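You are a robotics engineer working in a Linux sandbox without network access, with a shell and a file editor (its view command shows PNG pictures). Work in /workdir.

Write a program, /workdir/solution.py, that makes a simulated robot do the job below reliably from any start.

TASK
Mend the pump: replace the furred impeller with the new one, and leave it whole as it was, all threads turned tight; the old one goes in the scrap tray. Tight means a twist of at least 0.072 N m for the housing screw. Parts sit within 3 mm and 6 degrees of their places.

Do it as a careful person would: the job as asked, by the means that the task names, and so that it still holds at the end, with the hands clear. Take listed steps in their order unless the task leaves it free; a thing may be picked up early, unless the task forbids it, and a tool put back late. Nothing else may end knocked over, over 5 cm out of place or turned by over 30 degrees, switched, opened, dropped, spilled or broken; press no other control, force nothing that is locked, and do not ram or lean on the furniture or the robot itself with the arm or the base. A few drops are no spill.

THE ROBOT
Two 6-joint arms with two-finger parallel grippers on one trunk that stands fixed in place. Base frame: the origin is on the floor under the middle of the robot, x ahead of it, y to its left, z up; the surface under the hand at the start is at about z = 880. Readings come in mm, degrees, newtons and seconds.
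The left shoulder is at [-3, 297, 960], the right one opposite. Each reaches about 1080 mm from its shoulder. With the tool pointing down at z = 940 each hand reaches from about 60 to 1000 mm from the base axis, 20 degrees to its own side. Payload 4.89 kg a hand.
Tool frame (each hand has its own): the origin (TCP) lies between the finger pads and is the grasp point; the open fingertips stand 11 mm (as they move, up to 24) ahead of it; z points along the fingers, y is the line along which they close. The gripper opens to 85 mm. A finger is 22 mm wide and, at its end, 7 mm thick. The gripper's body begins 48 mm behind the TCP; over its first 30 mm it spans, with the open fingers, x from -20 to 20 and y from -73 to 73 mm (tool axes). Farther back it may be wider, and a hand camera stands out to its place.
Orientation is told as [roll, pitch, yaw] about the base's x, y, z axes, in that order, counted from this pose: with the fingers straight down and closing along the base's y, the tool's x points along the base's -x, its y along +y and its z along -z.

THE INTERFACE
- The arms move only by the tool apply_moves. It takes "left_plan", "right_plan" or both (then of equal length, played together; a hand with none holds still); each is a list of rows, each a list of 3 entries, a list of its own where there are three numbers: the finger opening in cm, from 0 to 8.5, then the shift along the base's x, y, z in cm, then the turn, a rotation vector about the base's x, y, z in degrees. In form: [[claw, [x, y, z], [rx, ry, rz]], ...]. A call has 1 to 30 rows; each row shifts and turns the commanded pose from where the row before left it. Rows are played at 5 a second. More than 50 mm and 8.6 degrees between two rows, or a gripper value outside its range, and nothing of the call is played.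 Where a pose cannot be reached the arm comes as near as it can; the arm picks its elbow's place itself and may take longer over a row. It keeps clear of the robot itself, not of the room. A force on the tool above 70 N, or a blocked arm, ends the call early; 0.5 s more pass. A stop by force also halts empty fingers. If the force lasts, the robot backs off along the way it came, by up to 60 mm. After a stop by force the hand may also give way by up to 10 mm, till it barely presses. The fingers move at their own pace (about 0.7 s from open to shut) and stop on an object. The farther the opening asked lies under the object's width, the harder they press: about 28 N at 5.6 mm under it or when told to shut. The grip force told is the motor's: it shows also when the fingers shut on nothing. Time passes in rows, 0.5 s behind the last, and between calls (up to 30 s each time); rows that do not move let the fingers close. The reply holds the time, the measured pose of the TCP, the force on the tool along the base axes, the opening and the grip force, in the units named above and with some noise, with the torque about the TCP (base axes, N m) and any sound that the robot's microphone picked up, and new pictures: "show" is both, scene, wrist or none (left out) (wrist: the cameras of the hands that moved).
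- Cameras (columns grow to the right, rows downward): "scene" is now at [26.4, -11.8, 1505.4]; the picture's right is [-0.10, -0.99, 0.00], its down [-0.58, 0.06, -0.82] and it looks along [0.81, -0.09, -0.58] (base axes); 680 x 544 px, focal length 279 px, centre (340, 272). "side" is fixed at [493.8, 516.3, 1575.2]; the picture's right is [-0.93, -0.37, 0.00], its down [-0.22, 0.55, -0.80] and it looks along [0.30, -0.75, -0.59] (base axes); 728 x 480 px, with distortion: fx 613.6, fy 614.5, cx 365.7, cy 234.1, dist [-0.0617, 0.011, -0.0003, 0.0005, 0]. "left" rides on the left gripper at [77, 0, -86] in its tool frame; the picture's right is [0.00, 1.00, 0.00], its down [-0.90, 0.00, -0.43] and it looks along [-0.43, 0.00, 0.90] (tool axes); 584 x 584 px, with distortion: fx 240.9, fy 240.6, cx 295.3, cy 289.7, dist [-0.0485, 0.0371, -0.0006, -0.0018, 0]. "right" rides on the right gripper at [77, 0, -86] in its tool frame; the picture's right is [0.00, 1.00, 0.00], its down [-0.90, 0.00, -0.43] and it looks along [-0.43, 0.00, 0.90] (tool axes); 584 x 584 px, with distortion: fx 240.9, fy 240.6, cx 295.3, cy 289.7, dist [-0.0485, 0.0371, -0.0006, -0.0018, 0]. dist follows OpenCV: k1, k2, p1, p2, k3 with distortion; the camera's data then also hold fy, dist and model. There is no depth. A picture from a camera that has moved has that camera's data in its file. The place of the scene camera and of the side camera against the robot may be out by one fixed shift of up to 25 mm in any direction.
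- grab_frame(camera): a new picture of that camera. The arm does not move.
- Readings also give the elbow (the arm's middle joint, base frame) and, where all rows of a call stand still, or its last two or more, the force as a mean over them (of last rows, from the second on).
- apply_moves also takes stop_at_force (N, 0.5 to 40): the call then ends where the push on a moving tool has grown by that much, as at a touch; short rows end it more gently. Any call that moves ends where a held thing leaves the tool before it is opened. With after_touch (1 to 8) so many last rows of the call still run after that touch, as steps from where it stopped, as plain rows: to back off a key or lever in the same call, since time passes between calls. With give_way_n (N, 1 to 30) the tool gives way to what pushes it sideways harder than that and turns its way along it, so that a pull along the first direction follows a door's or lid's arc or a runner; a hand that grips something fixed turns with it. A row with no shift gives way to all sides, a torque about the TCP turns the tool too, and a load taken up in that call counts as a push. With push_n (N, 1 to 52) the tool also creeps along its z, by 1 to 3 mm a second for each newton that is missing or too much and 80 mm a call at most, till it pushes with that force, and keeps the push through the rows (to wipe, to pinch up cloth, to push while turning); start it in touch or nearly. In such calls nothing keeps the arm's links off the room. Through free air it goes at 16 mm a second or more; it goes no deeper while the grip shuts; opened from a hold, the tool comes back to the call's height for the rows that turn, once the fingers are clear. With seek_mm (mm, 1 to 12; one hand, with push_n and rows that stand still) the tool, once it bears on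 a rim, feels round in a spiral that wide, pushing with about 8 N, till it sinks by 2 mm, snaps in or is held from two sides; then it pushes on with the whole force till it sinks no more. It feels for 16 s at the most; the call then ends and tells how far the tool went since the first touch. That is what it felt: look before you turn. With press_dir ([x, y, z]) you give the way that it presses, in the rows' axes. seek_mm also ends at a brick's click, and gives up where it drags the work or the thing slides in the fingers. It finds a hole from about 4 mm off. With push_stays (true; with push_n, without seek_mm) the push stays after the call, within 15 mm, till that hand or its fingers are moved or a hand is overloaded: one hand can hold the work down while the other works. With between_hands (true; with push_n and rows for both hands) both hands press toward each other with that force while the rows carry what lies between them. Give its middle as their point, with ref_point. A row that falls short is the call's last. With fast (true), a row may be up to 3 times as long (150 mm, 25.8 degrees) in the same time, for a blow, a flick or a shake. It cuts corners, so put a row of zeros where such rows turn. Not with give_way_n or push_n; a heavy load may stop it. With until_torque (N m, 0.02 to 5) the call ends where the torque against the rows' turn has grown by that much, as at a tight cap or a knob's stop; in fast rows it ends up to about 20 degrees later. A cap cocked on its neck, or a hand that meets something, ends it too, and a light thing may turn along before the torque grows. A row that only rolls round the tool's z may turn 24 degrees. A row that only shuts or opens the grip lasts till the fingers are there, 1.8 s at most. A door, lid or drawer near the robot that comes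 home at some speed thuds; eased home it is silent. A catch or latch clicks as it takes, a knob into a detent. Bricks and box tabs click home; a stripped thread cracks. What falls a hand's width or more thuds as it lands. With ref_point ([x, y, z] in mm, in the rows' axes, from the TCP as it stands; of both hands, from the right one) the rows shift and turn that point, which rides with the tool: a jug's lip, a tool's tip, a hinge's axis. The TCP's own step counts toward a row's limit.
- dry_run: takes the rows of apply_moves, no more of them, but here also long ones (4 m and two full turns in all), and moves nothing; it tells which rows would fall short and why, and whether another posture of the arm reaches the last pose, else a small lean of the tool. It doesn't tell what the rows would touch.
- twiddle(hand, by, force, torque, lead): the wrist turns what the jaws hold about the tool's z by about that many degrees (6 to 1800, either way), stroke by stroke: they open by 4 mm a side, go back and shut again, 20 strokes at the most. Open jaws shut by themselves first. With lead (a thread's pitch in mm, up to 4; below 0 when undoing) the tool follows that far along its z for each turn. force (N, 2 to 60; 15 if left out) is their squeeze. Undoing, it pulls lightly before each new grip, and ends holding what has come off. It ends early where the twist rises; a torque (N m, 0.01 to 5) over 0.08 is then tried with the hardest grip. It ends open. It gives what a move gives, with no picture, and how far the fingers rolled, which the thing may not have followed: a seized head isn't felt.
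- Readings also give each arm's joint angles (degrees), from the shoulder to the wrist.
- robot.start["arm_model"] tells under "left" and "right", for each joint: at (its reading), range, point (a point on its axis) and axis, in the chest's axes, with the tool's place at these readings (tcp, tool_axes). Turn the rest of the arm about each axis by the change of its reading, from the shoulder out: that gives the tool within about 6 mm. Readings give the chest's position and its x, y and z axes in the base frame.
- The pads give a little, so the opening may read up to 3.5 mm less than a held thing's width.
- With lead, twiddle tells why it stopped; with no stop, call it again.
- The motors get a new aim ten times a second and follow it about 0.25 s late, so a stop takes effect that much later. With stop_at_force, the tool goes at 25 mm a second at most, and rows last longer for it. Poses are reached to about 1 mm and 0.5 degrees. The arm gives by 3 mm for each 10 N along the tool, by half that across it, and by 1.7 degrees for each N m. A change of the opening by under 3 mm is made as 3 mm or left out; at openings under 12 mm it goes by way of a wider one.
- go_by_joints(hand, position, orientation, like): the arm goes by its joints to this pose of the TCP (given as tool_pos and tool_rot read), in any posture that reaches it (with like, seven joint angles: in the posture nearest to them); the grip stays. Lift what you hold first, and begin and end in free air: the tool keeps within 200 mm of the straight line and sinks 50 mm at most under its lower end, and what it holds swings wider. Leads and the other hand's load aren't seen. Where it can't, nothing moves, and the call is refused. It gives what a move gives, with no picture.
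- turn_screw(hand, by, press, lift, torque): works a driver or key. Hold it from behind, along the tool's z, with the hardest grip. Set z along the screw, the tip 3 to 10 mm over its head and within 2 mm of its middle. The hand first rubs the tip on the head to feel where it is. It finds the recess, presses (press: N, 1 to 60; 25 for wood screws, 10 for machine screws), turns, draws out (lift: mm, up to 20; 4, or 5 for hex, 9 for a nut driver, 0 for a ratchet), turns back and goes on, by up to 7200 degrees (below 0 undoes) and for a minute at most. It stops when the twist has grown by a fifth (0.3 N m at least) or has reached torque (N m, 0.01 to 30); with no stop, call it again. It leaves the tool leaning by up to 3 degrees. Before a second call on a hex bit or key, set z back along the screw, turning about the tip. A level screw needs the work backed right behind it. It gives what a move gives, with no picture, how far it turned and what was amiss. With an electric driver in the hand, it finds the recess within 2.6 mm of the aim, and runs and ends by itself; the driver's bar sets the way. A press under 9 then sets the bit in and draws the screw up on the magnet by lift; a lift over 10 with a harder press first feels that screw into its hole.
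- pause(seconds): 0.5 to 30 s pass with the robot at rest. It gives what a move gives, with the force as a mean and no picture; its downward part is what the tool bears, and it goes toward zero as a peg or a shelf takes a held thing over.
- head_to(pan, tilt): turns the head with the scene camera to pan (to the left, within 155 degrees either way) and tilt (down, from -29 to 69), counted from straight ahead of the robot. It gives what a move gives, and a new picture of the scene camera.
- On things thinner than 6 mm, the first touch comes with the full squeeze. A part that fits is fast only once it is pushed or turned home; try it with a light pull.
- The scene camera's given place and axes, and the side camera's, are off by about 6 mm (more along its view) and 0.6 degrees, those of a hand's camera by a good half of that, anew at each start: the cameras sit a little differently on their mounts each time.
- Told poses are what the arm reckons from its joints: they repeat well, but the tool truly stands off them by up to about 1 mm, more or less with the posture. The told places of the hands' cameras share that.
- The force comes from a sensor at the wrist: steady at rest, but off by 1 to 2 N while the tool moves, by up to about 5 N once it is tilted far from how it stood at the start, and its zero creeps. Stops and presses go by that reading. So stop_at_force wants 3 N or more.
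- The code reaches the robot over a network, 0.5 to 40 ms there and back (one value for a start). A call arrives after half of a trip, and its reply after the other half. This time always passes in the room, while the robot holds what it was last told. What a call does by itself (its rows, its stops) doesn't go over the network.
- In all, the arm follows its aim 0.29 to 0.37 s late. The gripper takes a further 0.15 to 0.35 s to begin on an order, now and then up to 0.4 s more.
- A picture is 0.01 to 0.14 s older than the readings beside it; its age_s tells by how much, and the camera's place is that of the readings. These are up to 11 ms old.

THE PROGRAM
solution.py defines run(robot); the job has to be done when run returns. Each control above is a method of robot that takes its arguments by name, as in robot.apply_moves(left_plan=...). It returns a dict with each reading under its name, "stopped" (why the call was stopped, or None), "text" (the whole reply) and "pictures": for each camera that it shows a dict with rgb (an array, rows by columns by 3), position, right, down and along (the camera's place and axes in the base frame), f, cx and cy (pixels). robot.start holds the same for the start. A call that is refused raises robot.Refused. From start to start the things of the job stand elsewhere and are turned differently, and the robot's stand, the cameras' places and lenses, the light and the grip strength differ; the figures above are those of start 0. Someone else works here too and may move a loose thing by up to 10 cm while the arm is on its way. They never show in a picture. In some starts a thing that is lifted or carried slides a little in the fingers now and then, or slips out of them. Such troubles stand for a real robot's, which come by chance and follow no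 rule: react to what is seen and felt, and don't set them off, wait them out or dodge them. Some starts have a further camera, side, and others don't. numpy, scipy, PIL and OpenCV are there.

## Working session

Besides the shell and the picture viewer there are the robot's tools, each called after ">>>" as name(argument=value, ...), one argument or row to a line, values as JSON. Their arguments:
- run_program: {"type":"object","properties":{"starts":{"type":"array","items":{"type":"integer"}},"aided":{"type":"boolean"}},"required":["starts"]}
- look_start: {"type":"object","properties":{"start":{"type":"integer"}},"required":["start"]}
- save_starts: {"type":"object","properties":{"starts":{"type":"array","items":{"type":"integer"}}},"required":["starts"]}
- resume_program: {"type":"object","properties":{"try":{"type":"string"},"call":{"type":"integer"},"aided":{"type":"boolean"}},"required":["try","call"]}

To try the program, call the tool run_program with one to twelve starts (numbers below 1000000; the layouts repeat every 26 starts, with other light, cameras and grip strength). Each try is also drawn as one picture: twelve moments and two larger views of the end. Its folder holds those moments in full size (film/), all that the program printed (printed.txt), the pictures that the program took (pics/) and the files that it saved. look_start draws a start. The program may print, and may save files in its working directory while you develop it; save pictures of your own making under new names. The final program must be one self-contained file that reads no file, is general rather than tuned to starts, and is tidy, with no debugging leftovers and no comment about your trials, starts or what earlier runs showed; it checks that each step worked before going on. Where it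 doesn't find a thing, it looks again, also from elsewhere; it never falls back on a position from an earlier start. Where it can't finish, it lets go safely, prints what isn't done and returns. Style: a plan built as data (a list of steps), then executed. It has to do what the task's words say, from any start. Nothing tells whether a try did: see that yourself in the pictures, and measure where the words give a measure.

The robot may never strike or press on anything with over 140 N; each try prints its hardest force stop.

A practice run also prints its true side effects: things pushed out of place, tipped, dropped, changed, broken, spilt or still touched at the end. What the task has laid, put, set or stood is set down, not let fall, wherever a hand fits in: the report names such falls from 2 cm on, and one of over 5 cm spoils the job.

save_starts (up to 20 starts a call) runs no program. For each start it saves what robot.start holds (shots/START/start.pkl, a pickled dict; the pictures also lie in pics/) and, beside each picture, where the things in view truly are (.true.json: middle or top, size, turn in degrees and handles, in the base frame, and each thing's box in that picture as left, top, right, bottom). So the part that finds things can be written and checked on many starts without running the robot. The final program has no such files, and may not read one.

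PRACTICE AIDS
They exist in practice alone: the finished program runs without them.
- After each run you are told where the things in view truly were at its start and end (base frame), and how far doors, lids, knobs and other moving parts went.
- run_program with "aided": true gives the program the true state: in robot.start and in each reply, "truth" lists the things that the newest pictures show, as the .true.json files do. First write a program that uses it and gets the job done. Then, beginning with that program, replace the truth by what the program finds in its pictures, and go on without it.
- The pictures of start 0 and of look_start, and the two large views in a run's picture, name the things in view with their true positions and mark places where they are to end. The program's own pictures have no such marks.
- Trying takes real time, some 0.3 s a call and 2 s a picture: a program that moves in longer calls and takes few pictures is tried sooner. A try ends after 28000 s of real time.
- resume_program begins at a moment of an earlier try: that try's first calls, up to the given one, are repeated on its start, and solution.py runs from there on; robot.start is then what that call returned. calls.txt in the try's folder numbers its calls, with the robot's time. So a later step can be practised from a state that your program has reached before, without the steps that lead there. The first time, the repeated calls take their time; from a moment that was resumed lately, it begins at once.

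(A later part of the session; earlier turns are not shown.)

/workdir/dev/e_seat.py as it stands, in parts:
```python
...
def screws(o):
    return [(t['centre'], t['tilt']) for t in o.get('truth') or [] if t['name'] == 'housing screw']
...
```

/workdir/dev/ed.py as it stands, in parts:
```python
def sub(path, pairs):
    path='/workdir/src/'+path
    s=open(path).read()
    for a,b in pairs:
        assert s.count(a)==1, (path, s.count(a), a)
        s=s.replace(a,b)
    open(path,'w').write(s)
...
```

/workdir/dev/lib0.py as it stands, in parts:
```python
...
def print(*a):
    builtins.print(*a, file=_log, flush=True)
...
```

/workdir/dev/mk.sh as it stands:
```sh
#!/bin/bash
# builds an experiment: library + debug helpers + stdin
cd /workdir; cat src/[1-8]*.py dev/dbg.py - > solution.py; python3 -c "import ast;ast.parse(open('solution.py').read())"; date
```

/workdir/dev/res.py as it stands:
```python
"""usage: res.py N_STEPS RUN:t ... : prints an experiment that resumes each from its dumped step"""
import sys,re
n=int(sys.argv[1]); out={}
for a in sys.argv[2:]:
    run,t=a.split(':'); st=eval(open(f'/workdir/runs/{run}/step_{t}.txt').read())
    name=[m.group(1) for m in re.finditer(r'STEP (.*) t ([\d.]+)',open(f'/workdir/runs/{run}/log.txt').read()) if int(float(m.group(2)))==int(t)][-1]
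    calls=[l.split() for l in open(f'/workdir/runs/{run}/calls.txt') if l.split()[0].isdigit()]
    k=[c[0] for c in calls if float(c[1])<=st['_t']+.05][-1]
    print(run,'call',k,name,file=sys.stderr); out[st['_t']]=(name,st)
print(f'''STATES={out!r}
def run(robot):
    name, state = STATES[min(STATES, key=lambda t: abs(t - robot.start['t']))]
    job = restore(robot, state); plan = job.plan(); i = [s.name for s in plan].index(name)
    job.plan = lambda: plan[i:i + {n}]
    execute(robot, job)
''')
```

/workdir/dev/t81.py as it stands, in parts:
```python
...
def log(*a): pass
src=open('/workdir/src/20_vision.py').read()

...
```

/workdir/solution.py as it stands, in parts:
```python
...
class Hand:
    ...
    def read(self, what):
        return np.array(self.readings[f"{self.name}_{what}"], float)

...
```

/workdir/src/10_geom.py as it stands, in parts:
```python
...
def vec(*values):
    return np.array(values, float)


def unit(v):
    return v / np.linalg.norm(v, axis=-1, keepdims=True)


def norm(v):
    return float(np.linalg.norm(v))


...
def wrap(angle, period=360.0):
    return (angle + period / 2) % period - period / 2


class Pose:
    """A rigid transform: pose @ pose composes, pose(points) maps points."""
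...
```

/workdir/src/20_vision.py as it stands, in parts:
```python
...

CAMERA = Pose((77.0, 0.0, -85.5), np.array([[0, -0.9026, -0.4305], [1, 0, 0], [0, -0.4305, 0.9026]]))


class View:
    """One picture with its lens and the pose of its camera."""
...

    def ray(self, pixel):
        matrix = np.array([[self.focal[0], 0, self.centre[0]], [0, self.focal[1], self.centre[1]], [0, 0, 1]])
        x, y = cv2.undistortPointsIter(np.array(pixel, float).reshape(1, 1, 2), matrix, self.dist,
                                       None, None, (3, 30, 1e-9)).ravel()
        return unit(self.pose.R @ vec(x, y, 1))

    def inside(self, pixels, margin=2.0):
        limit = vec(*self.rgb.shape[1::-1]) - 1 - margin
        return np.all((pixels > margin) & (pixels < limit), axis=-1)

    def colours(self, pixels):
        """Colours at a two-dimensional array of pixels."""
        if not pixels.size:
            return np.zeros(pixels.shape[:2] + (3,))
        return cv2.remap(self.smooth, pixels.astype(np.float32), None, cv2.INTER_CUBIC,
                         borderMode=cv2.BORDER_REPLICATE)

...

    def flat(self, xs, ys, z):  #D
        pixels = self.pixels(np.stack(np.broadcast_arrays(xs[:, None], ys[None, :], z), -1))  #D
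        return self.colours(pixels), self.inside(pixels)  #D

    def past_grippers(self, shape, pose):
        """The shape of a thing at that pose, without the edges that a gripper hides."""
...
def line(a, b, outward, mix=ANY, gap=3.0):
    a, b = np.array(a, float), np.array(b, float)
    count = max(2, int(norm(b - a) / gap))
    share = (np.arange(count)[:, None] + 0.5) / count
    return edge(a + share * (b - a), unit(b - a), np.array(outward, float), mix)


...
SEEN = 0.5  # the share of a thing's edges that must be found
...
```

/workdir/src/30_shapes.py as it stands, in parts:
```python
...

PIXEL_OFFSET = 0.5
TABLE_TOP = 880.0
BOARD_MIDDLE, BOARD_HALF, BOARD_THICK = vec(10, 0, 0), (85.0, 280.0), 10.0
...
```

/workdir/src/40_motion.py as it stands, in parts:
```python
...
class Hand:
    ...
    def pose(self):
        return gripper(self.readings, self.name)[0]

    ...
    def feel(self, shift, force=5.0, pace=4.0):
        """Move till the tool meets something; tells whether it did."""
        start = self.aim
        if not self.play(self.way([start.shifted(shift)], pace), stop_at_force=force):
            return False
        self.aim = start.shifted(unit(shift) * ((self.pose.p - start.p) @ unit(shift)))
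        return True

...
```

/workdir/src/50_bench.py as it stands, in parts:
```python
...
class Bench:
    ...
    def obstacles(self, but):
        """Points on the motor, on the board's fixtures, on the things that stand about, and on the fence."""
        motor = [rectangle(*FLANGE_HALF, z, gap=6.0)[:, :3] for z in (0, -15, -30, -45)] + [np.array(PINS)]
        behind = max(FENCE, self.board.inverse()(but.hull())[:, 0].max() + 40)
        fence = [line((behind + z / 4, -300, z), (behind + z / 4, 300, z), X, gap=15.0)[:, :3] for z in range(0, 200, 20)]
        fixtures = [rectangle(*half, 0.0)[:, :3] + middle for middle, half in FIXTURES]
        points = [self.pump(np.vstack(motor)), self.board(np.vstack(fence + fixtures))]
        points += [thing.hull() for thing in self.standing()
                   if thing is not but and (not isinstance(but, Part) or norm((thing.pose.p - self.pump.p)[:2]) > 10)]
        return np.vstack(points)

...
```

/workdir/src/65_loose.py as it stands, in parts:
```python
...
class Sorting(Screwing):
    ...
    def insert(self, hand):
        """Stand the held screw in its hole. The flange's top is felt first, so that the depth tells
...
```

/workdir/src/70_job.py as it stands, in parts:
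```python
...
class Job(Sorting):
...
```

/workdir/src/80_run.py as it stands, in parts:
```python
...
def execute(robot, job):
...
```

```bash
cd /workdir && cat src/65_loose.py src/70_job.py src/80_run.py
```

```text
# ---------------------------------------------------------------------------
# The loose screws. The hand on each side grips the head with the edges of its pads.
# ---------------------------------------------------------------------------

HEAD_WIDTH, SCREW_LENGTH = 9.0, 16.0
ROOM = 11.0  # by which the fingers open wider than a screw
HEAD_IN_HAND = vec(-5.5, 0, 20)
PAD_SPOTS = ((0, 0, 20), (0, 7, 20), (0, -7, 20), (35, 8, 21), (-35, -8, 21))  # the hand's lean; x and z of the head
# Grips on a lying screw: the hand's turn against it, its lean, where the head lies in the hand, and the width.
# Only the first serves to put it in; the others serve to shift it to where that one has room.
Grip = namedtuple("Grip", "yaw lean head width")
SCREW_GRIPS = (Grip(0, 0, HEAD_IN_HAND, HEAD_WIDTH),
               *(Grip(yaw, lean, vec(x, 0, z), HEAD_WIDTH) for lean, x, z in PAD_SPOTS for yaw in (0, 180)),
               *(Grip(90 * s, lean, vec(x, 6 * s, z), SCREW_LENGTH) for lean, x, z in PAD_SPOTS for s in (1, -1)))
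SIDE_YAW = 80.0  # of a hand that reaches in from the side: at a right angle, its wrist would hang low
SCREW_ASIDE = 150.0  # how far to each side they are laid on the table
SCREW_SEARCH = ((0, 120), (-130, 60), (-100, 220), (70, 60), (-130, -60), (0, -120))  # places round the pump


class Sorting(Screwing):
    def way_beside(self, hand, goal):
        """Poses that lead the hand to a goal, low down if it keeps to its own side of the pump."""
        aside = min((pose.p - self.pump.p)[1] * hand.side for pose in (hand.aim, goal))
        return self.way_over(hand, goal, self.pump.p[2] + 44 if aside > 75 else None)

    def off_pump(self, hand, tool):
        """A pose of the hand over its hole, drawn back and tipped to hold the screw over the open board."""
        return Pose(tool.p + self.pump.R @ vec(-45, 50 * hand.side, 0), turn(tool.R[:, 1] * -40) @ tool.R)

    def near_hole(self, hand, held):
        """Reach in from the side to near the hand's hole, and see where that is.
        Gives the pose at which a screw so held stands upright there, with its tip level with the motor's face."""
        axes = leaning(SIDE_YAW * hand.side, -angle_between(held.R[:, 2], -Z))
        seat = Pose(self.pump(SCREWS[0] * hand.side) - axes @ held(Screw.tip), axes)
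        over = seat.shifted(Z * 20)
        near = self.off_pump(hand, over) if hand.load else over.shifted(self.pump.R @ Y * 15 * hand.side)
        view = hand.look(*self.way_beside(hand, near), pace=20 if hand.load else SWIFT)
        pump, share = fit_pose([view], housing_shape, self.pump, vec(2, 2, 2, 0, 0, 0))
        log('      hole', self.pump(SCREWS[0] * hand.side), 'level fit', fit_pose([view], housing_shape, self.pump, vec(2, 2, 0, 0, 0, 0))[0].p - self.pump.p)  #D
        log('      pump', pump.p - self.pump.p, share); tr(self.readings, 'housing screw'); log('      mid', (hand.pose @ held)(-6 * Z))  #D
        return seat.shifted((pump.p - self.pump.p) * FLAT * (share > SEEN))

    def grip_in_hole(self, hand):
        """Grip the screw that stands in the hand's hole; tells whether there is one."""
        held = Pose(HEAD_IN_HAND, leaning(0, -Screw.tilt).T)
        hand.claw = HEAD_WIDTH + ROOM
        seat = self.near_hole(hand, held)
        hand.settle(seat.shifted(6 * Z), pace=SLOW)
        if hand.feel(-7 * Z, 3, 1.5) and hand.pose.p[2] > seat.p[2] + 1:
            raise Trouble("the fingers met something on their way to the screw")
        screw = self.screws[hand.side]
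        screw.pose = hand.pose @ held
        if abs(hand.shut() - HEAD_WIDTH) < 2.5:
            hand.take_up(screw, screw.pose)
        return hand.load is screw

    def leave_hole(self, hand):
        hand.release(HEAD_WIDTH + ROOM)
        hand.move(backed(hand.aim, 30), pace=SLOW)

    def draw_out(self, hand):
        """Lift the held screw out of its hole and away from the housing."""
        if not hand.draw_up(20):
            self.leave_hole(hand)
            self.strokes_to_go[hand.side] = THREAD_STROKES // 3
            raise ScrewAmiss("the screw does not come out")
        st(hand, 'drawn')  #D
        if norm((hand.pose(hand.held.p) - self.pump(SCREWS[0] * hand.side))[:2]) < 15:
            hand.move(self.off_pump(hand, hand.aim), pace=20)

    def lay_screw(self, hand):
        """Lay the held screw on its side, on its place on the table."""
        screw = hand.load
        axes = leaning(0 if by_its_ends(hand.held) else SIDE_YAW * hand.side, -62 if on_end(hand.held) else 0)
        down = Pose(screw.place + Z * HEAD_WIDTH / 2 - axes @ hand.held.p, axes)
        hand.move(*self.way_beside(hand, down.shifted(8 * Z)), pace=20, rest=2)
        if not hand.feel(-13 * Z, 3, 1.0):
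            raise Trouble("the screw has not met the table")
        st(hand, 'laid'); log('      left', hand.pose.p - down.p)  #D
        screw.pose = hand.pose @ hand.held
        hand.release(hand.opening + ROOM)
        hand.move(backed(hand.aim, 30), pace=SLOW)
        tr(self.robot.grab_frame(camera='scene'), 'housing screw'); log('      mid', screw.pose(-6 * Z))  #D

    def take_out(self, side):
        """Draw an undone screw out and lay it on the table, lest it fall from the housing."""
        hand, screw = self.hand_on(side), self.screws[side]
        self.make_free(hand)
        if not hand.load:
            screw.place = self.free_place(screw, hand, SCREW_ASIDE * side).p
            if not self.grip_in_hole(hand):
                return self.leave_hole(hand)
            self.draw_out(hand)
        self.lay_screw(hand)

    def has_room(self, hand, tool, width=HEAD_WIDTH):
        """Whether the hand can come down to that pose, near its screw."""
        obstacles = self.obstacles(self.screws[hand.side])
        return all(fits_in(backed(tool, rise), width, width + ROOM, obstacles, 2.0) for rise in (0, 30, 60)) \
            and abs(hand.yaw_of(tool) - hand.arm.bearing(tool.p)) < 130 and hand.arm.reaches(tool, backed(tool, 30)) \
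            and norm((tool.p - self.other(hand).aim.p)[:2]) > 200

    def screws_seen(self, hand, view, place, span):
        """Poses of what may be screws on the board or the table, the likeliest first."""
        screw, found = self.screws[hand.side], []
        for floor in (0, -BOARD_THICK):
            for pose, share in screw.sightings(view, vec(*place[:2], self.board.p[2] + floor), span):
                on_board = np.all(np.abs(self.board.inverse()(pose.p) - BOARD_MIDDLE)[:2] < BOARD_HALF)
                hidden = within(PUMP, self.board.inverse()(np.linspace(pose.p, view.pose.p, 50))).any()
                if share > SEEN and on_board == (floor == 0) and not hidden:
                    log('      speck', floor, pose.p, heading(pose.R[:, 2]), round(pose.tilt), share)  #D
                    found.append((pose, share))
        return [pose for pose, _ in sorted(found, key=lambda each: -each[1])]

    def screw_guesses(self, hand, first):
        """Poses of what looks like a screw, round a first place and then all round the pump."""
        for place in [first] + [self.board(vec(x, y * hand.side, 0)) for x, y in SCREW_SEARCH]:
            yield from self.screws_seen(hand, self.look_at(hand, place, 240, 0), place, 140)[:5]

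    def close_in(self, hand, guess):
        """Look at what may be a screw from right over it; gives its pose, or None."""
        self.screws[hand.side].pose, bearing = guess, hand.arm.bearing(guess.p)
        grip_yaw = wrap(heading(-guess.R[:, 2]) - bearing)
        for height, yaw in product((42, 80, 160), sorted(range(-135, 136, 45), key=lambda yaw: abs(yaw - grip_yaw))):
            axes = leaning(bearing + yaw, 0)
            tool = Pose(guess(Screw.middle) + height * Z - axes @ (CAMERA.p * FLAT), axes)
            if self.has_room(hand, tool):
                view = hand.look(*self.way_over(hand, tool), claw=HEAD_WIDTH + ROOM)
                return next(iter(self.screws_seen(hand, view, guess.p, 40)), None)
        return None

    def choose_screw_grip(self, hand, pose):
        """The first grip on a screw that has room, and the tool's pose for it; or None."""
        for grip in SCREW_GRIPS:
            axes = leaning(heading(-pose.R[:, 2]) + grip.yaw, grip.lean)
            tool = Pose(pose.p - axes @ grip.head, axes)
            if self.has_room(hand, tool, grip.width):
                log('      room', grip)  #D
                return grip, tool
        return None

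    def pick_screw(self, hand, guess):
        """Pick up what may be a screw; tells whether it is held."""
        screw, pose = self.screws[hand.side], self.close_in(hand, guess)
        tr(self.readings, 'housing screw'); log('      mid', pose and pose(-6 * Z))  #D
        choice = pose and self.choose_screw_grip(hand, pose)
        if not choice:
            return False
        grip, tool = choice
        hand.move(*self.way_beside(hand, backed(tool, 30)), claw=grip.width + ROOM)
        hand.settle(backed(tool, 10), pace=SLOW)
        hand.feel(tool.p - hand.aim.p, 4, 2.0)
        if abs(hand.shut() - grip.width) < 3:
            hand.take_up(screw, pose)
        else:
            hand.release(grip.width + ROOM)
        hand.move(backed(hand.aim, 30), pace=SLOW)
        if hand.load and (grip is not SCREW_GRIPS[0] or on_end(hand.held)):
            raise Slid("the screw must be laid down and gripped anew")
        return hand.load is screw

    def insert(self, hand):
        """Stand the held screw in its hole. The flange's top is felt first, so that the depth tells
        whether the tip has found the thread, whose mouth is narrower than the hole in the flange."""
        seat = self.near_hole(hand, hand.held)
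        hand.move(seat.shifted(vec(7, 0, 20)), pace=20)
        hand.move(seat.shifted(vec(7, 0, FLANGE_THICK + 3)), pace=SLOW, rest=2)
        if hand.sink_to(seat.p[2] + FLANGE_THICK - 3):
            raise Slid("the screw's tip has not met the flange")
        log('      flange', hand.pose.p[2] - FLANGE_THICK - seat.p[2])  #D
        seat.p[2] = hand.pose.p[2] - FLANGE_THICK
        hand.ease_down(seat, FLANGE_THICK + 1.8, FLANGE_THICK - 2.2, 0.8)
        seat.p[:2] = hand.pose.p[:2]
        hand.ease_down(seat, 1.8, -0.9, 0.6)
        hand.sink_to(seat.p[2] - 1.6)
        st(hand, 'inserted'); log('      tip', hand.pose(hand.held(Screw.tip)), hand.pose.p[2] - seat.p[2])  #D

    def put_in(self, side):
        """Stand a screw in its hole in the housing, unless it is there already."""
        hand, last = self.hand_on(side), self.screws[side].pose
        self.make_free(hand)
        if not hand.load and not self.pick_screw(hand, last):
            in_hole = self.grip_in_hole(hand)
            self.leave_hole(hand)
            if in_hole:
                return
            if not any(self.pick_screw(hand, guess) for guess in self.screw_guesses(hand, last.p)):
                raise Trouble("the screw is not to be found")
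        self.insert(hand)
        self.leave_hole(hand)
        tr(self.robot.grab_frame(camera='scene'), 'housing screw')  #D


# ---------------------------------------------------------------------------
# The parts, and the job as a whole
# ---------------------------------------------------------------------------

ATTEMPTS = 5
OVER_PINS, ROUND_RING = 13.5, 3.5  # heights of the housing over its seat

Step = namedtuple("Step", "name action remedy", defaults=[None])  # the remedy is a step for a screw that is amiss


def both_screws(name, action, remedies=(None, None)):
    return [Step(name.format(word), partial(action, side), remedy)
            for word, side, remedy in zip(("left", "right"), SIDES, remedies)]


class Job(Sorting):
    def can_work(self, tool, part, obstacles, margin):
        """Whether the hand fits in at that pose, and the arm reaches it and can lift the part free."""
        return fits_in(tool, part.width, part.claw, obstacles, margin) \
            and self.main.arm.reaches(tool, tool.shifted(Z * (part.depth + 8)), spare=margin / 4)

    def setting(self, part, held, goal, margins=MARGINS):
        """The goal, turned by the part's fold so that the hand can set it there as it holds it; or None."""
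        obstacles, bearing = self.obstacles(part), self.main.arm.bearing(goal.p)
        goals = [goal.nudged(vec(0, 0, 0, 0, 0, angle)) for angle in np.arange(0, 360, part.fold)]
        offsets = [abs(self.main.yaw_of(each @ held.inverse()) - bearing) for each in goals]
        for margin, (offset, each) in product(margins, sorted(zip(offsets, goals), key=lambda pair: pair[0])):
            if offset < 130 and self.can_work(each @ held.inverse(), part, obstacles, margin):
                return each
        return None

    def choose_grip(self, part, goal):
        """The part's pose in the tool's frame for a grip that works both where it stands and at the goal."""
        obstacles, bearing = self.obstacles(part), self.main.arm.bearing(part.pose.p)
        options = sorted(product(range(0, 31, 5), range(-120, 121, 20)), key=lambda both: both[0] + abs(both[1]) / 8)
        for margin, (lean, yaw) in product(MARGINS, options):
            axes = swing(Z, part.pose.R[:, 2]) @ leaning(bearing + yaw, lean)
            tool = backed(Pose(part.pose(Z * (part.tips + 11 * math.sin(math.radians(lean)))), axes), FINGERTIPS)
            held = tool.inverse() @ part.pose
            if self.can_work(tool, part, obstacles, margin) and self.setting(part, held, goal, [margin]):
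                log('grip for', part.name, lean, yaw, margin)  #D
                return held
        raise Trouble(f"the hand cannot get at the {part.name}")

    def take(self, part, goal):
        """Grip a part and lift it free."""
        hand = self.main
        if hand.load is part:
            return
        far = self.locate(part, hand)
        held = self.choose_grip(part, goal)
        over = hand.arm.drawn_in((part.pose @ held.inverse()).shifted(part.pose.R[:, 2] * 40))
        self.confirm(part, [far, hand.look(*self.way_over(hand, over), claw=part.claw)])
        tr(self.readings, part.name)  #D
        down = -part.pose.R[:, 2] * (part.height - part.tips + 6)
        hand.settle((part.pose @ held.inverse()).shifted(-down), pace=15)
        goal_height = hand.aim.p[2] + down[2]
        if hand.feel(down, 6) and hand.pose.p[2] > goal_height + 4:
            raise Trouble(f"the fingers met something on their way to the {part.name}")
        hand.grip(part.width)
        hand.take_up(part, part.pose)
        if not hand.draw_up(part.depth + 8):
            hand.release(part.claw)
            raise Trouble(f"the {part.name} does not come free")

    def is_raised(self, part):
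        return part.pose.p[2] > self.board.p[2] + 10

    def hover(self, goal):
        """Carry the held part over its goal, and see how it now sits in the fingers; gives the picture."""
        hand, part = self.main, self.main.load
        goal = self.setting(part, hand.held, goal)
        if not goal:
            raise Trouble(f"the {part.name} cannot be set down as it is held")
        view = hand.look(*self.way_over(hand, (goal @ hand.held.inverse()).shifted(Z * (part.depth + 8))), pace=20)
        hand.follow_load(view)
        tr(self.readings, part.name); log('      reckoned', (hand.pose @ hand.held).p)  #D
        return view

    def put(self, goal, seat=False):
        """Lower the hovering part till it stands, and let go. On a seat it is felt in if need be."""
        hand, part = self.main, self.main.load
        goal = goal.nudged(vec(0, 0, 0, 0, 0, part.fold * round(((hand.pose @ hand.held).yaw - goal.yaw) / part.fold)))

        def left_to_go():
            return (hand.pose @ hand.held).p[2] - goal.p[2]

        down = goal @ hand.held.inverse()
        hand.settle(down.shifted(Z * (part.depth + 5)), pace=SLOW)
        on_pins = seat and part is self.housing
        if on_pins:
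            if hand.feel(Z * (down.p[2] + OVER_PINS - hand.aim.p[2]), 4, 2.5):
                raise Trouble("the housing does not go over the strainer")
            hand.ease_down(down, OVER_PINS, ROUND_RING, 0.25)
        met = hand.feel(-Z * (left_to_go() + 7), 4, 2.5)
        st(hand, 'put'); log('      left', (hand.pose @ hand.held).p - goal.p)  #D
        for _ in range(2):
            if seat and not on_pins and left_to_go() > 2.5:
                hand.play([STILL] * 2, push_n=9, seek_mm=4, press_dir=[0, 0, -1])
                hand.aim = hand.pose
                hand.move(Pose((hand.pose @ hand.held).p, goal.R) @ hand.held.inverse(), pace=SLOW)
                st(hand, 'seek'); extra(self.readings); log('      left', (hand.pose @ hand.held).p - goal.p)  #D
        if not met or seat and left_to_go() > 8:
            raise Trouble(f"the {part.name} does not go down to its place")
        part.pose = hand.pose @ hand.held if seat else goal
        hand.release(part.claw)
        hand.move(hand.aim.shifted(Z * (part.height - part.tips + 10)), pace=SLOW)

    def set_aside(self, part):
        self.make_free(self.main)
        if self.main.load is part or self.is_raised(part):
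            place = self.free_place(part, self.main, part.aside)
            self.take(part, place)
            self.hover(place)
            self.put(place)
        self.locate(part, self.main)
        if self.is_raised(part):
            raise Trouble(f"the {part.name} does not stand on the table")

    def tray_floor(self):
        return self.tray.pose.shifted(Z * TRAY_FLOOR)

    def scrap_old(self):
        self.make_free(self.main)
        self.locate(self.tray, self.main)
        self.take(self.old, self.tray_floor())
        pose, share = self.tray.fit([self.hover(self.tray_floor())], self.tray.pose, LEVEL)
        if share < 0.7 * SEEN or norm(pose.p - self.tray.pose.p) > 8:
            self.locate(self.tray, self.main)
            self.hover(self.tray_floor())
        self.put(self.tray_floor())
        self.check_scrap()

    def check_scrap(self):
        view = self.locate(self.old, self.main)
        self.tray.pose, share = self.tray.fit([view], self.tray.pose, LEVEL)
        if share < 0.7 * SEEN:
            self.locate(self.tray, self.main)
        x, y, z = np.abs(self.tray.pose.inverse()(self.old.pose.p))
        if x > TRAY_HALF[0] - 20 or y > TRAY_HALF[1] - 20 or z > 12:
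            raise Trouble("the furred impeller does not lie in the scrap tray")

    def inspect(self, plate):
        """Pictures from over the pump's two screws. Where the motor's face shows, its pose is taken from them."""
        hand = self.main
        square = self.pump.yaw - hand.arm.bearing(self.pump.p)
        views = [self.look_at(hand, self.pump(Z * 20), 160, square - 75 * side) for side in SIDES]
        if plate:
            pump, share = fit_pose(views, plate, self.pump, vec(3, 3, 0, 0, 0, 2))
            log('plate', pump.p, pump.yaw, share); tr(self.readings, 'motor')  #D
            if share < 0.7 * SEEN:
                raise Trouble("the motor's face is not to be made out")
            self.pump = pump
        return views

    def mount(self, part):
        """Set a part on the motor and check that it sits."""
        self.make_free(self.main)
        if part is self.new and self.main.load is not part and norm(part.pose.p - self.pump.p) > 40:
            self.inspect(bare_plate_shape)
        self.take(part, self.pump)
        self.hover(self.pump)
        self.put(self.pump, seat=True)
        views = self.inspect(None if part is self.housing else plate_shape)
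        pose, share = part.fit(views, part.pose, vec(3, 3, 3, 3, 3, 3))
        off = self.pump.inverse() @ pose
        log('SEAT', part.name, off.p, off.yaw, off.tilt, share); tr(self.readings, part.name)  #D
        if share < 0.8 * SEEN or norm(off.p[:2]) > 2.5 or off.p[2] > 2.8 or off.tilt > 3 or abs(wrap(off.yaw, part.fold)) > 5:
            raise Trouble(f"the {part.name} does not sit right")
        part.pose = pose
        if part is self.housing:
            self.pump = upright((*pose.p[:2], self.pump.p[2]), pose.yaw)

    def clear_hands(self):
        self.park(self.left)
        self.park(self.right)

    def recover(self):
        """Bring both hands into free air, with what they safely hold."""
        self.grip_in_doubt = True
        for hand in (self.left, self.right):
            hand.aim = hand.pose
            if isinstance(hand.load, Part):
                rise = min(hand.load.depth + 8, self.clear_height(hand) - hand.aim.p[2])
                hand.move(hand.arm.drawn_in(hand.aim.shifted(Z * max(rise, 0))), pace=5)
            elif isinstance(hand.load, Screw):
                self.draw_out(hand)
            elif not hand.load and hand.claw < OPEN:
                if hand.opening > 3:
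                    hand.release(min(OPEN, max(hand.claw, hand.opening + 20)))
                hand.move(hand.arm.drawn_in(backed(hand.aim, 75)), pace=SLOW)
                hand.release(OPEN)

    def set_down(self):
        """Set the held part or screw on the table, to be gripped anew or to be left there."""
        for hand in (self.left, self.right):
            if isinstance(hand.load, Screw):
                self.lay_screw(hand)
        if isinstance(self.main.load, Part):
            hand, part = self.main, self.main.load
            place = self.free_place(part, hand, part.aside)
            place = self.setting(part, hand.held, place) or place
            hand.move(*self.way_over(hand, (place @ hand.held.inverse()).shifted(Z * (part.depth + 8))), pace=20)
            self.put(place)

    def give_up(self):
        """Let go of everything safely."""
        attempt(self.robot, self.set_down)
        if self.holder and not self.other(self.holder).load:
            attempt(self.robot, self.return_driver)
        attempt(self.robot, self.clear_hands)

    def plan(self):
        undoing = both_screws("undo the {} screw", self.undo)
        putting_in = both_screws("put in the {} screw", self.put_in)
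        return [
            Step("find the pump", self.find_board),
            Step("calibrate the helper's camera", lambda: self.calibrate(self.helper)),
            Step("calibrate the main hand's camera", lambda: self.calibrate(self.main)),
            Step("note the places", self.note_places),
            *undoing,
            *both_screws("take out the {} screw", self.take_out, undoing),
            Step("take off the housing", partial(self.set_aside, self.housing)),
            Step("take off the strainer", partial(self.set_aside, self.strainer)),
            Step("put the furred impeller in the scrap tray", self.scrap_old),
            Step("fit the new impeller", partial(self.mount, self.new)),
            Step("fit the strainer", partial(self.mount, self.strainer)),
            Step("fit the housing", partial(self.mount, self.housing)),
            *putting_in,
            *both_screws("tighten the {} screw", self.tighten, putting_in),
            Step("put the screwdriver back", self.return_driver),
            Step("clear the hands", self.clear_hands),
        ]
def attempt(robot, action):
    """Run an action; gives what went wrong, or None."""
    try:
        action()
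    except (Trouble, robot.Refused, cv2.error, np.linalg.LinAlgError) as trouble:
        return trouble
    return None


def execute(robot, job):
    plan, failures = job.plan(), Counter()
    while plan:
        step = plan[0]
        log('STEP', step.name, 't', job.readings['t']); dump(job, f'step_{int(job.readings["t"])}')  #D
        trouble = attempt(robot, step.action)
        if not trouble:
            plan, job.headroom = plan[1:], HEADROOM
            continue
        print(f"Trying to {step.name}: {trouble}.")
        log('TROUBLE', trouble, 't', job.readings['t']); tr(robot.grab_frame(camera='scene'), '')  #D
        failures[step.name] += 1
        job.headroom += 60 * isinstance(trouble, Bumped)
        attempt(robot, job.recover)
        if failures[step.name] >= ATTEMPTS:
            job.give_up()
            print("Not done: " + "; ".join(step.name for step in plan) + ".")
            return
        if failures[step.name] >= 2 or isinstance(trouble, Slid):
            attempt(robot, job.set_down)
        if isinstance(trouble, ScrewAmiss) and step.remedy:
            plan = [step.remedy, *plan]
    print("Done: the pump has its new impeller and both screws are tight.")


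def run(robot):
    execute(robot, Job(robot))
```

```bash
cd /workdir && python3 dev/mock.py "[0,3]" "[]" 2>&1 | tail -8; (python3 dev/res.py 1 056_start227:808; echo "ATTEMPTS=3") | dev/mk.sh; cat dev/dbg.py
```

```text
start 0
   CLOSE right new 338 [-114. -145.  -48.]
Done: the pump has its new impeller and both screws are tight.
   t 955 calls 500 pics 106 [np.float64(6.877140293011574), np.float64(6.877141773940383)] {'housing': [795.0, -120.0, 956.0], 'strainer': [795.0, -120.0, 956.0], 'old': [825.0, 3.0, 894.0], 'new': [795.0, -120.0, 956.0], 'tray': [825.0, 3.0, 890.0], 'driver': [855.0, -193.0, 907.0], 's0': [795.0, -72.0, 968.0], 's1': [795.0, -168.0, 968.0]}
start 3
Done: the pump has its new impeller and both screws are tight.
   t 871 calls 453 pics 98 [np.float64(6.877142856883036), np.float64(6.877142857127278)] {'housing': [745.0, 80.0, 956.0], 'strainer': [745.0, 80.0, 956.0], 'old': [755.0, 270.0, 894.0], 'new': [745.0, 80.0, 956.0], 'tray': [755.0, 270.0, 890.0], 'driver': [805.0, 7.0, 907.0], 's0': [745.0, 128.0, 968.0], 's1': [745.0, 32.0, 968.0]}
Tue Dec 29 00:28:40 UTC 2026
import builtins, pickle
np.set_printoptions(suppress=True, linewidth=200)
_log = open('log.txt', 'w')
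def log(*a):
    builtins.print(*[np.round(x, 2) if isinstance(x, (np.ndarray, float)) else x for x in a], file=_log, flush=True)
def st(h, tag=''):
    l = h.readings; n = h.name
    log(tag, 't', l['t'], n, l[n + '_tool_pos'], l[n + '_tool_rot'], 'F', l[n + '_wrist_force'], 'T', l[n + '_wrist_torque'], 'op', l[n + '_opening'], l[n + '_grip_force'], 'J', l[n + '_joint angles'][3], l[n + '_joint angles'][6], l.get('stopped') or '')
_n = [0]
def save(h, tag=None):
    _n[0] += 1
    d = dict(h.readings['pictures'][h.name]); d['reading'] = {k: v for k, v in h.readings.items() if k not in ('pictures', 'arm_model', 'text')}
    d['hand'] = h.name; d['mount'] = h.mount.copy()
    log('  pic', _n[0], h.name)
    pickle.dump(d, open(f'{tag or "v%03d" % _n[0]}.pkl', 'wb'))
def tr(o, *names):
    for t in o.get('truth') or []:
        if any(n in t['name'] for n in names): log('    T', t['name'], t.get('centre'), t.get('yaw'), t.get('tilt'), t.get('foot_top_z'))
def truth(o, name): return [x for x in o['truth'] if x['name'] == name]
def extra(o):
    keys = ('left_', 'right_', 'chest', 'head', 't:')
    log('    X', ' | '.join(l for l in o['text'].split('\n') if not l.startswith(keys)))
def dump(job, tag='state'):
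    job.screw_l, job.screw_r = job.screws[1], job.screws[-1]
    things = {id(v): k for k, v in job.__dict__.items() if isinstance(v, Thing)}
    def enc(v):
        if isinstance(v, Hand): return ('attr', v.name)
        if isinstance(v, Thing): return ('attr', things[id(v)])
        if isinstance(v, Pose): return ('pose', v.p.tolist(), v.R.tolist())
        if isinstance(v, np.ndarray): return ('arr', v.tolist())
        if isinstance(v, dict): return ('dict', {k: enc(x) for k, x in v.items()})
        if isinstance(v, list): return ('list', [enc(x) for x in v])
        if isinstance(v, np.floating): return ('raw', float(v))
        return ('raw', v)
    d = {k: enc(v) for k, v in job.__dict__.items() if k not in ('robot', 'readings', 'left', 'right', 'overview', 'screws') and not isinstance(v, Thing)}
    d['_things'] = {k: enc(getattr(job, k).pose) for k in things.values()}
    d['_hands'] = {h.name: {k: enc(v) for k, v in h.__dict__.items() if k not in ('robot', 'readings', 'arm', 'name')} for h in (job.left, job.right)}
    d['_start'] = {k: job.readings[k] for k in ('arm_model', 'chest position', 'chest axes')}
    d['_places'] = {k: enc(v.place) for k, v in job.screws.items()}
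    d['_t'] = job.readings['t']
    open(tag + '.txt', 'w').write(repr(d))
def restore(robot, d):
    class R: pass
    r = R(); r.start = dict(d['_start']); r.start.update({k: v for k, v in robot.pause(seconds=0.5).items() if k not in d['_start']})
    job = Job(r); job.robot = job.left.robot = job.right.robot = robot
    job.screw_l, job.screw_r = job.screws[1], job.screws[-1]
    def dec(v):
        if v[0] == 'attr': return getattr(job, v[1])
        if v[0] == 'pose': return Pose(v[1], np.array(v[2]))
        if v[0] == 'arr': return np.array(v[1])
        if v[0] == 'dict': return {k: dec(x) for k, x in v[1].items()}
        if v[0] == 'list': return [dec(x) for x in v[1]]
        return v[1]
    for k, v in d.items():
        if k[0] != '_': setattr(job, k, dec(v))
    for k, v in d['_things'].items():
        if hasattr(job, k): getattr(job, k).pose = dec(v)
    for k, v in d.get('_places', {}).items(): job.screws[k].place = dec(v)
    for n, attrs in d['_hands'].items():
        for k, v in attrs.items(): setattr(getattr(job, n), k, dec(v))
    return job056_start227 call 390 put in the right screw
```

>>> resume_program(
  try="056_start227",
  call=390,
  aided=true,
)

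```text
start 227: the program ran to its end; ended at 909 s after 61 calls; force stops 0; side effects: none; picture: runs/059_start227/film.png
truly, at the start (base frame, mm): new impeller middle [775.0, -150.0, 903.0], turned -90.0 degrees; strainer middle [795.0, -20.0, 981.0], turned -90.0 degrees; pump housing middle [786.0, -20.0, 998.0], turned -90.0 degrees; housing screw middle [795.0, 28.0, 957.0], turned -90.0 degrees; housing screw middle [795.0, -68.0, 957.0], turned -90.0 degrees; furred impeller middle [795.0, -20.0, 969.0], turned -90.0 degrees; drainpump scrap top [805.0, 170.0, 894.0], turned -90.0 degrees; pump motor middle [795.0, -20.0, 934.0], turned -90.0 degrees; cross screwdriver middle [855.0, -195.0, 905.0], turned -90.0 degrees; drain pump job board middle [805.0, -20.0, 893.0], turned -90.0 degrees
truly, at the end (base frame, mm): new impeller middle [794.0, -20.0, 969.0], turned -90.0 degrees; strainer middle [795.0, -21.0, 981.0], turned -90.0 degrees; pump housing middle [786.0, -21.0, 998.0], turned -90.0 degrees; housing screw middle [795.0, 28.0, 962.0], turned -172.0 degrees; housing screw middle [795.0, -68.0, 962.0], turned 26.0 degrees; furred impeller middle [807.0, 170.0, 907.0], turned -62.0 degrees; drainpump scrap top [805.0, 170.0, 894.0], turned -90.0 degrees; pump motor middle [795.0, -20.0, 934.0], turned -90.0 degrees; cross screwdriver middle [857.0, -193.0, 905.0], turned -91.0 degrees; drain pump job board middle [805.0, -20.0, 893.0], turned -90.0 degrees; washed stamp middle [950.0, -360.0, 915.0], turned -90.0 degrees; scrap tray middle [805.0, 170.0, 904.0], turned -90.0 degrees; drain pump leaflet middle [1054.0, 92.0, 1013.0], turned -91.0 degrees; ticket printer power switch middle [1105.0, -300.0, 944.0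], turned to -0.0 degrees (shut 0.0, open 24.0); ticket printer print key middle [1145.0, -298.0, 992.0], slid to -0.0 (shut 0.0, open 3.0); ticket printer middle [1200.0, -260.0, 935.0], turned -90.0 degrees
truly, parts that move: ticket printer power switch turns from 0 (shut) to 24 (open) degrees: -0 at the start, -0 to -0 on the way, -0 at the end; ticket printer print key slides from 0 (shut) to 3 (open) mm: -0 at the start, -0 to -0 on the way, -0 at the end
Trying to put in the right screw: the screw must be laid down and gripped anew.
Done: the pump has its new impeller and both screws are tight.
```

```bash
cd /workdir && grep -v "sink\|  pic" runs/059_start227/log.txt | cut -c1-220 | head -70
```

```text
STEP put in the right screw t 809.0
      speck -10.0 [ 689.33 -207.79  883.64] -90.0 1 0.521565
    T housing screw [795.0, 28.0, 962.0] -172.0 0 [954.0, 970.0]
    T housing screw [691.0, -206.0, 888.0] -178.0 180 [880.0, 896.0]
      mid [ 689.33 -207.68  877.64]
      room Grip(yaw=0, lean=0, head=array([-5.5,  0. , 20. ]), width=9.0)
   STOP right 826.3 stopped in row 5 (right hand): the force on the tool changed by as much as was asked; the commanded pose now lies on the row's line, as far along as t
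grip t 828.4 right [689.0, -213.7, 903.9] [0.1, 0.3, 89.9] F [-0.1, 0.2, 1.3] T [-0.03, -0.02, 0.02] op 8.9 21.7 J 89.7 -83.3 
TROUBLE the screw must be laid down and gripped anew t 829.8
    T new impeller [795.0, -19.0, 969.0] -90.0 0 [956.0, 983.0]
    T strainer [795.0, -21.0, 981.0] -89.0 0 [956.0, 1006.0]
    T pump housing [786.0, -20.0, 998.0] -90.0 0 [956.0, 1040.0]
    T housing screw [795.0, 28.0, 962.0] -172.0 0 [954.0, 970.0]
    T housing screw [689.0, -206.0, 918.0] -177.0 180 [910.0, 926.0]
    T furred impeller [807.0, 170.0, 907.0] -62.0 0 [894.0, 921.0]
    T drainpump scrap None -90.0 None None
    T cross screwdriver [857.0, -193.0, 905.0] -91.0 0 [890.0, 921.0]
    T pump motor [795.0, -20.0, 934.0] -90.0 0 [890.0, 978.0]
    T drain pump job board [805.0, -20.0, 893.0] -90.0 0 [880.0, 906.0]
    T washed stamp [950.0, -360.0, 915.0] -90.0 0 [880.0, 950.0]
    T scrap tray [805.0, 170.0, 904.0] -90.0 0 [890.0, 918.0]
    T ticket printer power switch [1105.0, -300.0, 944.0] None None None
    T hand vacuum [815.0, -214.0, 549.0] -90.0 1 [470.0, 629.0]
drawn t 831.8 right [688.9, -213.9, 953.8] [0.1, 0.3, 89.9] F [0.3, -0.1, 0.3] T [0.0, 0.04, 0.01] op 8.9 21.7 J 86.1 -83.3 
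   STOP right 842.6 stopped in row 7 (right hand): the force on the tool changed by as much as was asked; the commanded pose now lies on the row's line, as far along as t
laid t 842.6 right [685.3, -184.4, 902.0] [-0.3, 62.1, -80.2] F [-0.2, -0.5, 3.8] T [-0.4, -0.17, -0.06] op 8.9 21.4 J 90.5 52.8 stopped in row 7 (right hand): the force on the tool changed by as much as was asked; the c
      left [0.64 0.58 3.95]
    T housing screw [795.0, 28.0, 962.0] -172.0 0 [954.0, 970.0]
    T housing screw [686.0, -179.0, 883.0] 11.0 78 [876.0, 891.0]
      mid [ 681.71 -164.42  884.29]
STEP put in the right screw t 845.2
      speck -10.0 [ 684.62 -174.15  883.62] 98.61 78 0.64339185
      speck -10.0 [ 685.02 -174.99  883.64] -90.0 1 0.53545785
    T housing screw [795.0, 28.0, 962.0] -172.0 0 [954.0, 970.0]
    T housing screw [686.0, -179.0, 883.0] 11.0 78 [876.0, 891.0]
      mid [ 685.5  -179.95  882.38]
      room Grip(yaw=0, lean=0, head=array([-5.5,  0. , 20. ]), width=9.0)
grip t 870.1 right [683.6, -168.3, 904.0] [0.0, -0.2, -81.5] F [0.1, 0.2, 1.6] T [-0.04, 0.01, 0.02] op 8.9 21.4 J 87.8 92.0 
      hole [795.43 -68.45 954.74] level fit [-0.82  0.45  0.  ]
      pump [-0.65  0.59 -0.33] 0.86
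    T housing screw [795.0, 28.0, 962.0] -172.0 0 [954.0, 970.0]
    T housing screw [754.0, -133.0, 976.0] 23.0 40 [967.0, 986.0]
      mid [ 753.47 -132.76  975.19]
      flange 0.63
      ease 0 True [-0.03 -0.53  1.7 ] [-0.5 -0.1  0.6] [-0.09 -0.05 -0.06]
      ease 0 True [ 0.1  0.7 -1.1] [0.1 0.1 0.4] [-0.04 -0.02  0.  ]
inserted t 906.6 right [797.8, -86.2, 977.2] [-0.4, 77.7, -80.3] F [-1.5, -1.4, 4.5] T [-0.66, -0.21, -0.1] op 8.9 22.1 J 57.3 43.9 
      tip [794.5  -67.85 953.12] -2.2
    T housing screw [795.0, 28.0, 962.0] -172.0 0 [954.0, 970.0]
    T housing screw [795.0, -68.0, 962.0] 26.0 0 [954.0, 970.0]
```

```bash
cd /workdir && cp -r src src_bak059 && cat > dev/final.py <<'EOF'
"""Builds the clean solution.py from src/."""
import glob, ast, sys
parts = [open(f).read() for f in sorted(glob.glob('/workdir/src/[0-8]*.py'))]
text = '\n\n\n'.join('\n'.join(l for l in p.strip('\n').split('\n') if '#D' not in l) for p in parts) + '\n'
text = text.replace('\n\n\n    def ', '\n\n    def ')
ast.parse(text)
open(sys.argv[1] if len(sys.argv) > 1 else '/workdir/solution.py', 'w').write(text)
print(len(text.split('\n')), 'lines')
EOF
python3 dev/final.py /tmp/final.py; python3 -m pyflakes /tmp/final.py; python3 -m pycodestyle --max-line-length=120 /tmp/final.py | head; awk 'length>120{print FILENAME": "NR": "length}' /tmp/final.py
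python3 - <<'EOF'
import ast,re,collections
src=open('/tmp/final.py').read(); t=ast.parse(src)
defs=set()
for n in ast.walk(t):
    if isinstance(n,(ast.FunctionDef,ast.ClassDef)): defs.add(n.name)
    if isinstance(n,ast.Name) and isinstance(n.ctx,ast.Store): defs.add(n.id)
    if isinstance(n,ast.Attribute) and isinstance(n.ctx,ast.Store): defs.add(n.attr)
    if isinstance(n,ast.arg): defs.add(n.arg)
    if isinstance(n,ast.alias): defs.add(n.asname or n.name)
use=collections.Counter()
for n in ast.walk(t):
    if isinstance(n,ast.Name) and isinstance(n.ctx,ast.Load): use[n.id]+=1
    if isinstance(n,ast.Attribute) and isinstance(n.ctx,ast.Load): use[n.attr]+=1
print('unused',[d for d in defs if not use[d]])
# per function unused locals
for f in ast.walk(t):
    if isinstance(f,ast.FunctionDef):
        st={n.id for n in ast.walk(f) if isinstance(n,ast.Name) and isinstance(n.ctx,ast.Store)}|{a.arg for a in f.args.args}
        ld={n.id for n in ast.walk(f) if isinstance(n,ast.Name) and isinstance(n.ctx,ast.Load)}
        u=st-ld-{'_','self'}
        if u: print(f.name,u)
import builtins
print('undefined',[k for k in {n.id for n in ast.walk(t) if isinstance(n,ast.Name)} if k not in defs and not hasattr(builtins,k)])
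EOF
```

```text
2074 lines
/tmp/final.py: 1104: 122
/tmp/final.py: 1972: 126
unused ['__matmul__', '__call__', 'run', '_', 'ray']
head_shape {'eye'}
fingers_shape {'eye'}
has_its_colour {'pose', 'view'}
shape_in_hand {'pose', 'view'}
undefined []
python3.13: No module named pyflakes
python3.13: No module named pycodestyle
```

```bash
cd /workdir && cat > src/00_doc.py <<'EOF'
"""Replace the furred impeller of a drain pump.

The job is a list of steps (Job.plan) that execute() works through: undo and take out the two screws, lift off
the housing and the strainer, scrap the old impeller, fit the new one, put the rest back and tighten the screws.
Things are found by fitting the edges of their shapes to the cameras' pictures, and are set down by feel.
A step that does not work out raises Trouble; the hands then draw clear, and the step is tried afresh.
"""
EOF
python3 - <<'EOF'
import sys; sys.path.insert(0,'dev')
from ed import sub
sub('src/20_vision.py',[('''    def ray(self, pixel):
        matrix = np.array([[self.focal[0], 0, self.centre[0]], [0, self.focal[1], self.centre[1]], [0, 0, 1]])
        x, y = cv2.undistortPointsIter(np.array(pixel, float).reshape(1, 1, 2), matrix, self.dist,
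                                       None, None, (3, 30, 1e-9)).ravel()
        return unit(self.pose.R @ vec(x, y, 1))

''',''),
('''CAMERA = Pose((77.0, 0.0, -85.5), np.array([[0, -0.9026, -0.4305], [1, 0, 0], [0, -0.4305, 0.9026]]))
''','''# A hand's camera in the tool's frame.
CAMERA = Pose((77.0, 0.0, -85.5), np.array([[0, -0.9026, -0.4305], [1, 0, 0], [0, -0.4305, 0.9026]]))
PIXEL_OFFSET = 0.5  # pixels are counted from their middles
'''),
('''# ---------------------------------------------------------------------------


# A hand's''','''# ---------------------------------------------------------------------------

# A hand's'''),
('''    def flat(self, xs, ys, z):  #D
        pixels = self.pixels(np.stack(np.broadcast_arrays(xs[:, None], ys[None, :], z), -1))  #D
        return self.colours(pixels), self.inside(pixels)  #D

''',''),
])
sub('src/30_shapes.py',[('PIXEL_OFFSET = 0.5\n','')])
sub('src/50_bench.py',[('''        fence = [line((behind + z / 4, -300, z), (behind + z / 4, 300, z), X, gap=15.0)[:, :3] for z in range(0, 200, 20)]
''','''        fence = [line((behind + z / 4, -300, z), (behind + z / 4, 300, z), X, gap=15.0)[:, :3]
                 for z in range(0, 200, 20)]
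''')])
sub('src/70_job.py',[('''        if share < 0.8 * SEEN or norm(off.p[:2]) > 2.5 or off.p[2] > 2.8 or off.tilt > 3 or abs(wrap(off.yaw, part.fold)) > 5:
''','''        askew = off.tilt > 3 or abs(wrap(off.yaw, part.fold)) > 5
        if share < 0.8 * SEEN or norm(off.p[:2]) > 2.5 or off.p[2] > 2.8 or askew:
''')])
EOF
cat >> dev/dbg.py <<'EOF'
def _ray(self, pixel):
    matrix = np.array([[self.focal[0], 0, self.centre[0]], [0, self.focal[1], self.centre[1]], [0, 0, 1]])
    x, y = cv2.undistortPointsIter(np.array(pixel, float).reshape(1, 1, 2), matrix, self.dist, None, None, (3, 30, 1e-9)).ravel()
    return unit(self.pose.R @ vec(x, y, 1))
def _flat(self, xs, ys, z):
    pixels = self.pixels(np.stack(np.broadcast_arrays(xs[:, None], ys[None, :], z), -1))
    return self.colours(pixels), self.inside(pixels)
View.ray, View.flat = _ray, _flat
EOF
python3 - <<'EOF'
p='/workdir/dev/final.py'; s=open(p).read()
s=s.replace("text = text.replace('\\n\\n\\n    def ', '\\n\\n    def ')","text = text.replace('\"\"\"\\n\\n\\nimport math', '\"\"\"\\nimport math')")
open(p,'w').write(s)
EOF
python3 dev/final.py /tmp/final.py; awk 'length>120{print FILENAME": "NR": "length}' /tmp/final.py; head -30 /tmp/final.py; grep -n -B3 -A3 "^# ------" /tmp/final.py | sed -n 1,90p; grep -n "log(\|tr(\|st(\|save(\|dump(\|imwrite\|truth\|open(" /tmp/final.py
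```

```text
2082 lines
/tmp/final.py: 1112: 122
/tmp/final.py: 1980: 126
"""Replace the furred impeller of a drain pump.

The job is a list of steps (Job.plan) that execute() works through: undo and take out the two screws, lift off
the housing and the strainer, scrap the old impeller, fit the new one, put the rest back and tighten the screws.
Things are found by fitting the edges of their shapes to the cameras' pictures, and are set down by feel.
A step that does not work out raises Trouble; the hands then draw clear, and the step is tried afresh.
"""
import math
from collections import Counter, namedtuple
from contextlib import contextmanager
from functools import partial
from itertools import product

import cv2
import numpy as np
from scipy.spatial.transform import Rotation

# ---------------------------------------------------------------------------
# Geometry (mm and degrees throughout)
# ---------------------------------------------------------------------------

X, Y, Z = np.eye(3)
FLAT = X + Y  # keeps the level part of a vector
DOWN = np.diag([-1.0, 1.0, -1.0])  # the tool's axes at orientation [0, 0, 0]


class Trouble(Exception):
    """A step did not work out."""


15-import numpy as np
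16-from scipy.spatial.transform import Rotation
17-
18:# ---------------------------------------------------------------------------
19-# Geometry (mm and degrees throughout)
20:# ---------------------------------------------------------------------------
21-
22-X, Y, Z = np.eye(3)
23-FLAT = X + Y  # keeps the level part of a vector
--
107-    return Pose(p, turn(Z * yaw))
108-
109-
110:# ---------------------------------------------------------------------------
111-# Pictures, and fitting the edges of known shapes to them
112:# ---------------------------------------------------------------------------
113-
114-
115-CAMERA = Pose((77.0, 0.0, -85.5), np.array([[0, -0.9026, -0.4305], [1, 0, 0], [0, -0.4305, 0.9026]]))
--
397-    return [tilt @ matrix for tilt in tilts for matrix in turns]
398-
399-
400:# ---------------------------------------------------------------------------
401-# The things of the job. Each frame lies in the middle of the thing's underside
402-# (the board's: on its top, under the pump), with x away from the pump's outlet.
403:# ---------------------------------------------------------------------------
404-
405-PIXEL_OFFSET = 0.5
406-TABLE_TOP = 880.0
--
722-            self.pose = pose
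723-
724-
725:# ---------------------------------------------------------------------------
726-# The arms
727:# ---------------------------------------------------------------------------
728-
729-OPEN, SHUT = 85.0, 0.0
730-SWIFT, CARRY, SLOW = 45.0, 30.0, 8.0  # mm a row
--
1045-    return Pose(target - distance * way - axes @ CAMERA.p, axes)
1046-
1047-
1048:# ---------------------------------------------------------------------------
1049-# The bench: where things are, and ways between them
1050:# ---------------------------------------------------------------------------
1051-
1052-SIDES = (1, -1)  # left and right
1053-HEADROOM = 14.0
--
1253-        raise Trouble(f"there is no free place for the {thing.name}")
1254-
1255-
1256:# ---------------------------------------------------------------------------
1257-# The screwdriver and the screws
1258:# ---------------------------------------------------------------------------
1259-
1260-# Where along the driver it is gripped. From behind, the handle's end rests on the gripper's palm.
1261-ON_COLLAR, ON_GRIP, FROM_BEHIND = 86.0, 42.0, 49.3
--
1635-            raise Trouble("the screw does not come tight")
1636-
1637-
1638:# ---------------------------------------------------------------------------
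1639-# The loose screws. The hand on each side grips the head with the edges of its pads.
1640:# ---------------------------------------------------------------------------
1641-
1642-HEAD_WIDTH, SCREW_LENGTH = 9.0, 16.0
1643-ROOM = 11.0  # by which the fingers open wider than a screw
--
1817-        self.leave_hole(hand)
1818-
1819-
1820:# ---------------------------------------------------------------------------
1821-# The parts, and the job as a whole
1822:# ---------------------------------------------------------------------------
1823-
1824-ATTEMPTS = 5
1825-OVER_PINS, ROUND_RING = 13.5, 3.5  # heights of the housing over its seat
280:def contrast(step, mix):
293:    score = contrast(profile[:, :-2] - profile[:, 2:], samples[:, 9:])
364:        scores.append(np.tanh(contrast(step, samples[:, 9:]) / 15).sum(axis=0) / max(1, len(samples)))
378:    picture = np.clip(60 * np.log(view.colours(view.pixels(grid)).clip(0) + 20) - 120, 0, 255).astype(np.uint8)
545:    slips, reaches, seen_in_grip = [list(product([0], (0, 3, 6, 9), [0]))], (5, 4, 3, 2, 1.5), SEEN / 2
554:        self.outline = np.vstack([circle(z * Z, radius) for z, radius in profile] + list(juts))[:, :3]
694:    slips = [[(0, 0, 0)], list(product(range(-20, 21, 4), (0, 6, 12), range(-20, 21, 4)))]
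784:        self.points = chest(model["point"])
860:    def twist(self):
865:    def wrist(self):
899:                plan.append([self.claw / 10, (shift / 10).tolist(), by.tolist()])
905:            self.check_load("left the tool" in str(self.readings["stopped"]))
1241:            picture = np.log(np.maximum(view.colours(pixels), 0) + 20)Traceback (most recent call last):
  File "<stdin>", line 3, in <module>
  File "/workdir/dev/ed.py", line 3, in sub
    s=open(path).read()
      ~~~~^^^^^^
FileNotFoundError: [Errno 2] No such file or directory: '/workdir/src/src/20_vision.py'
```

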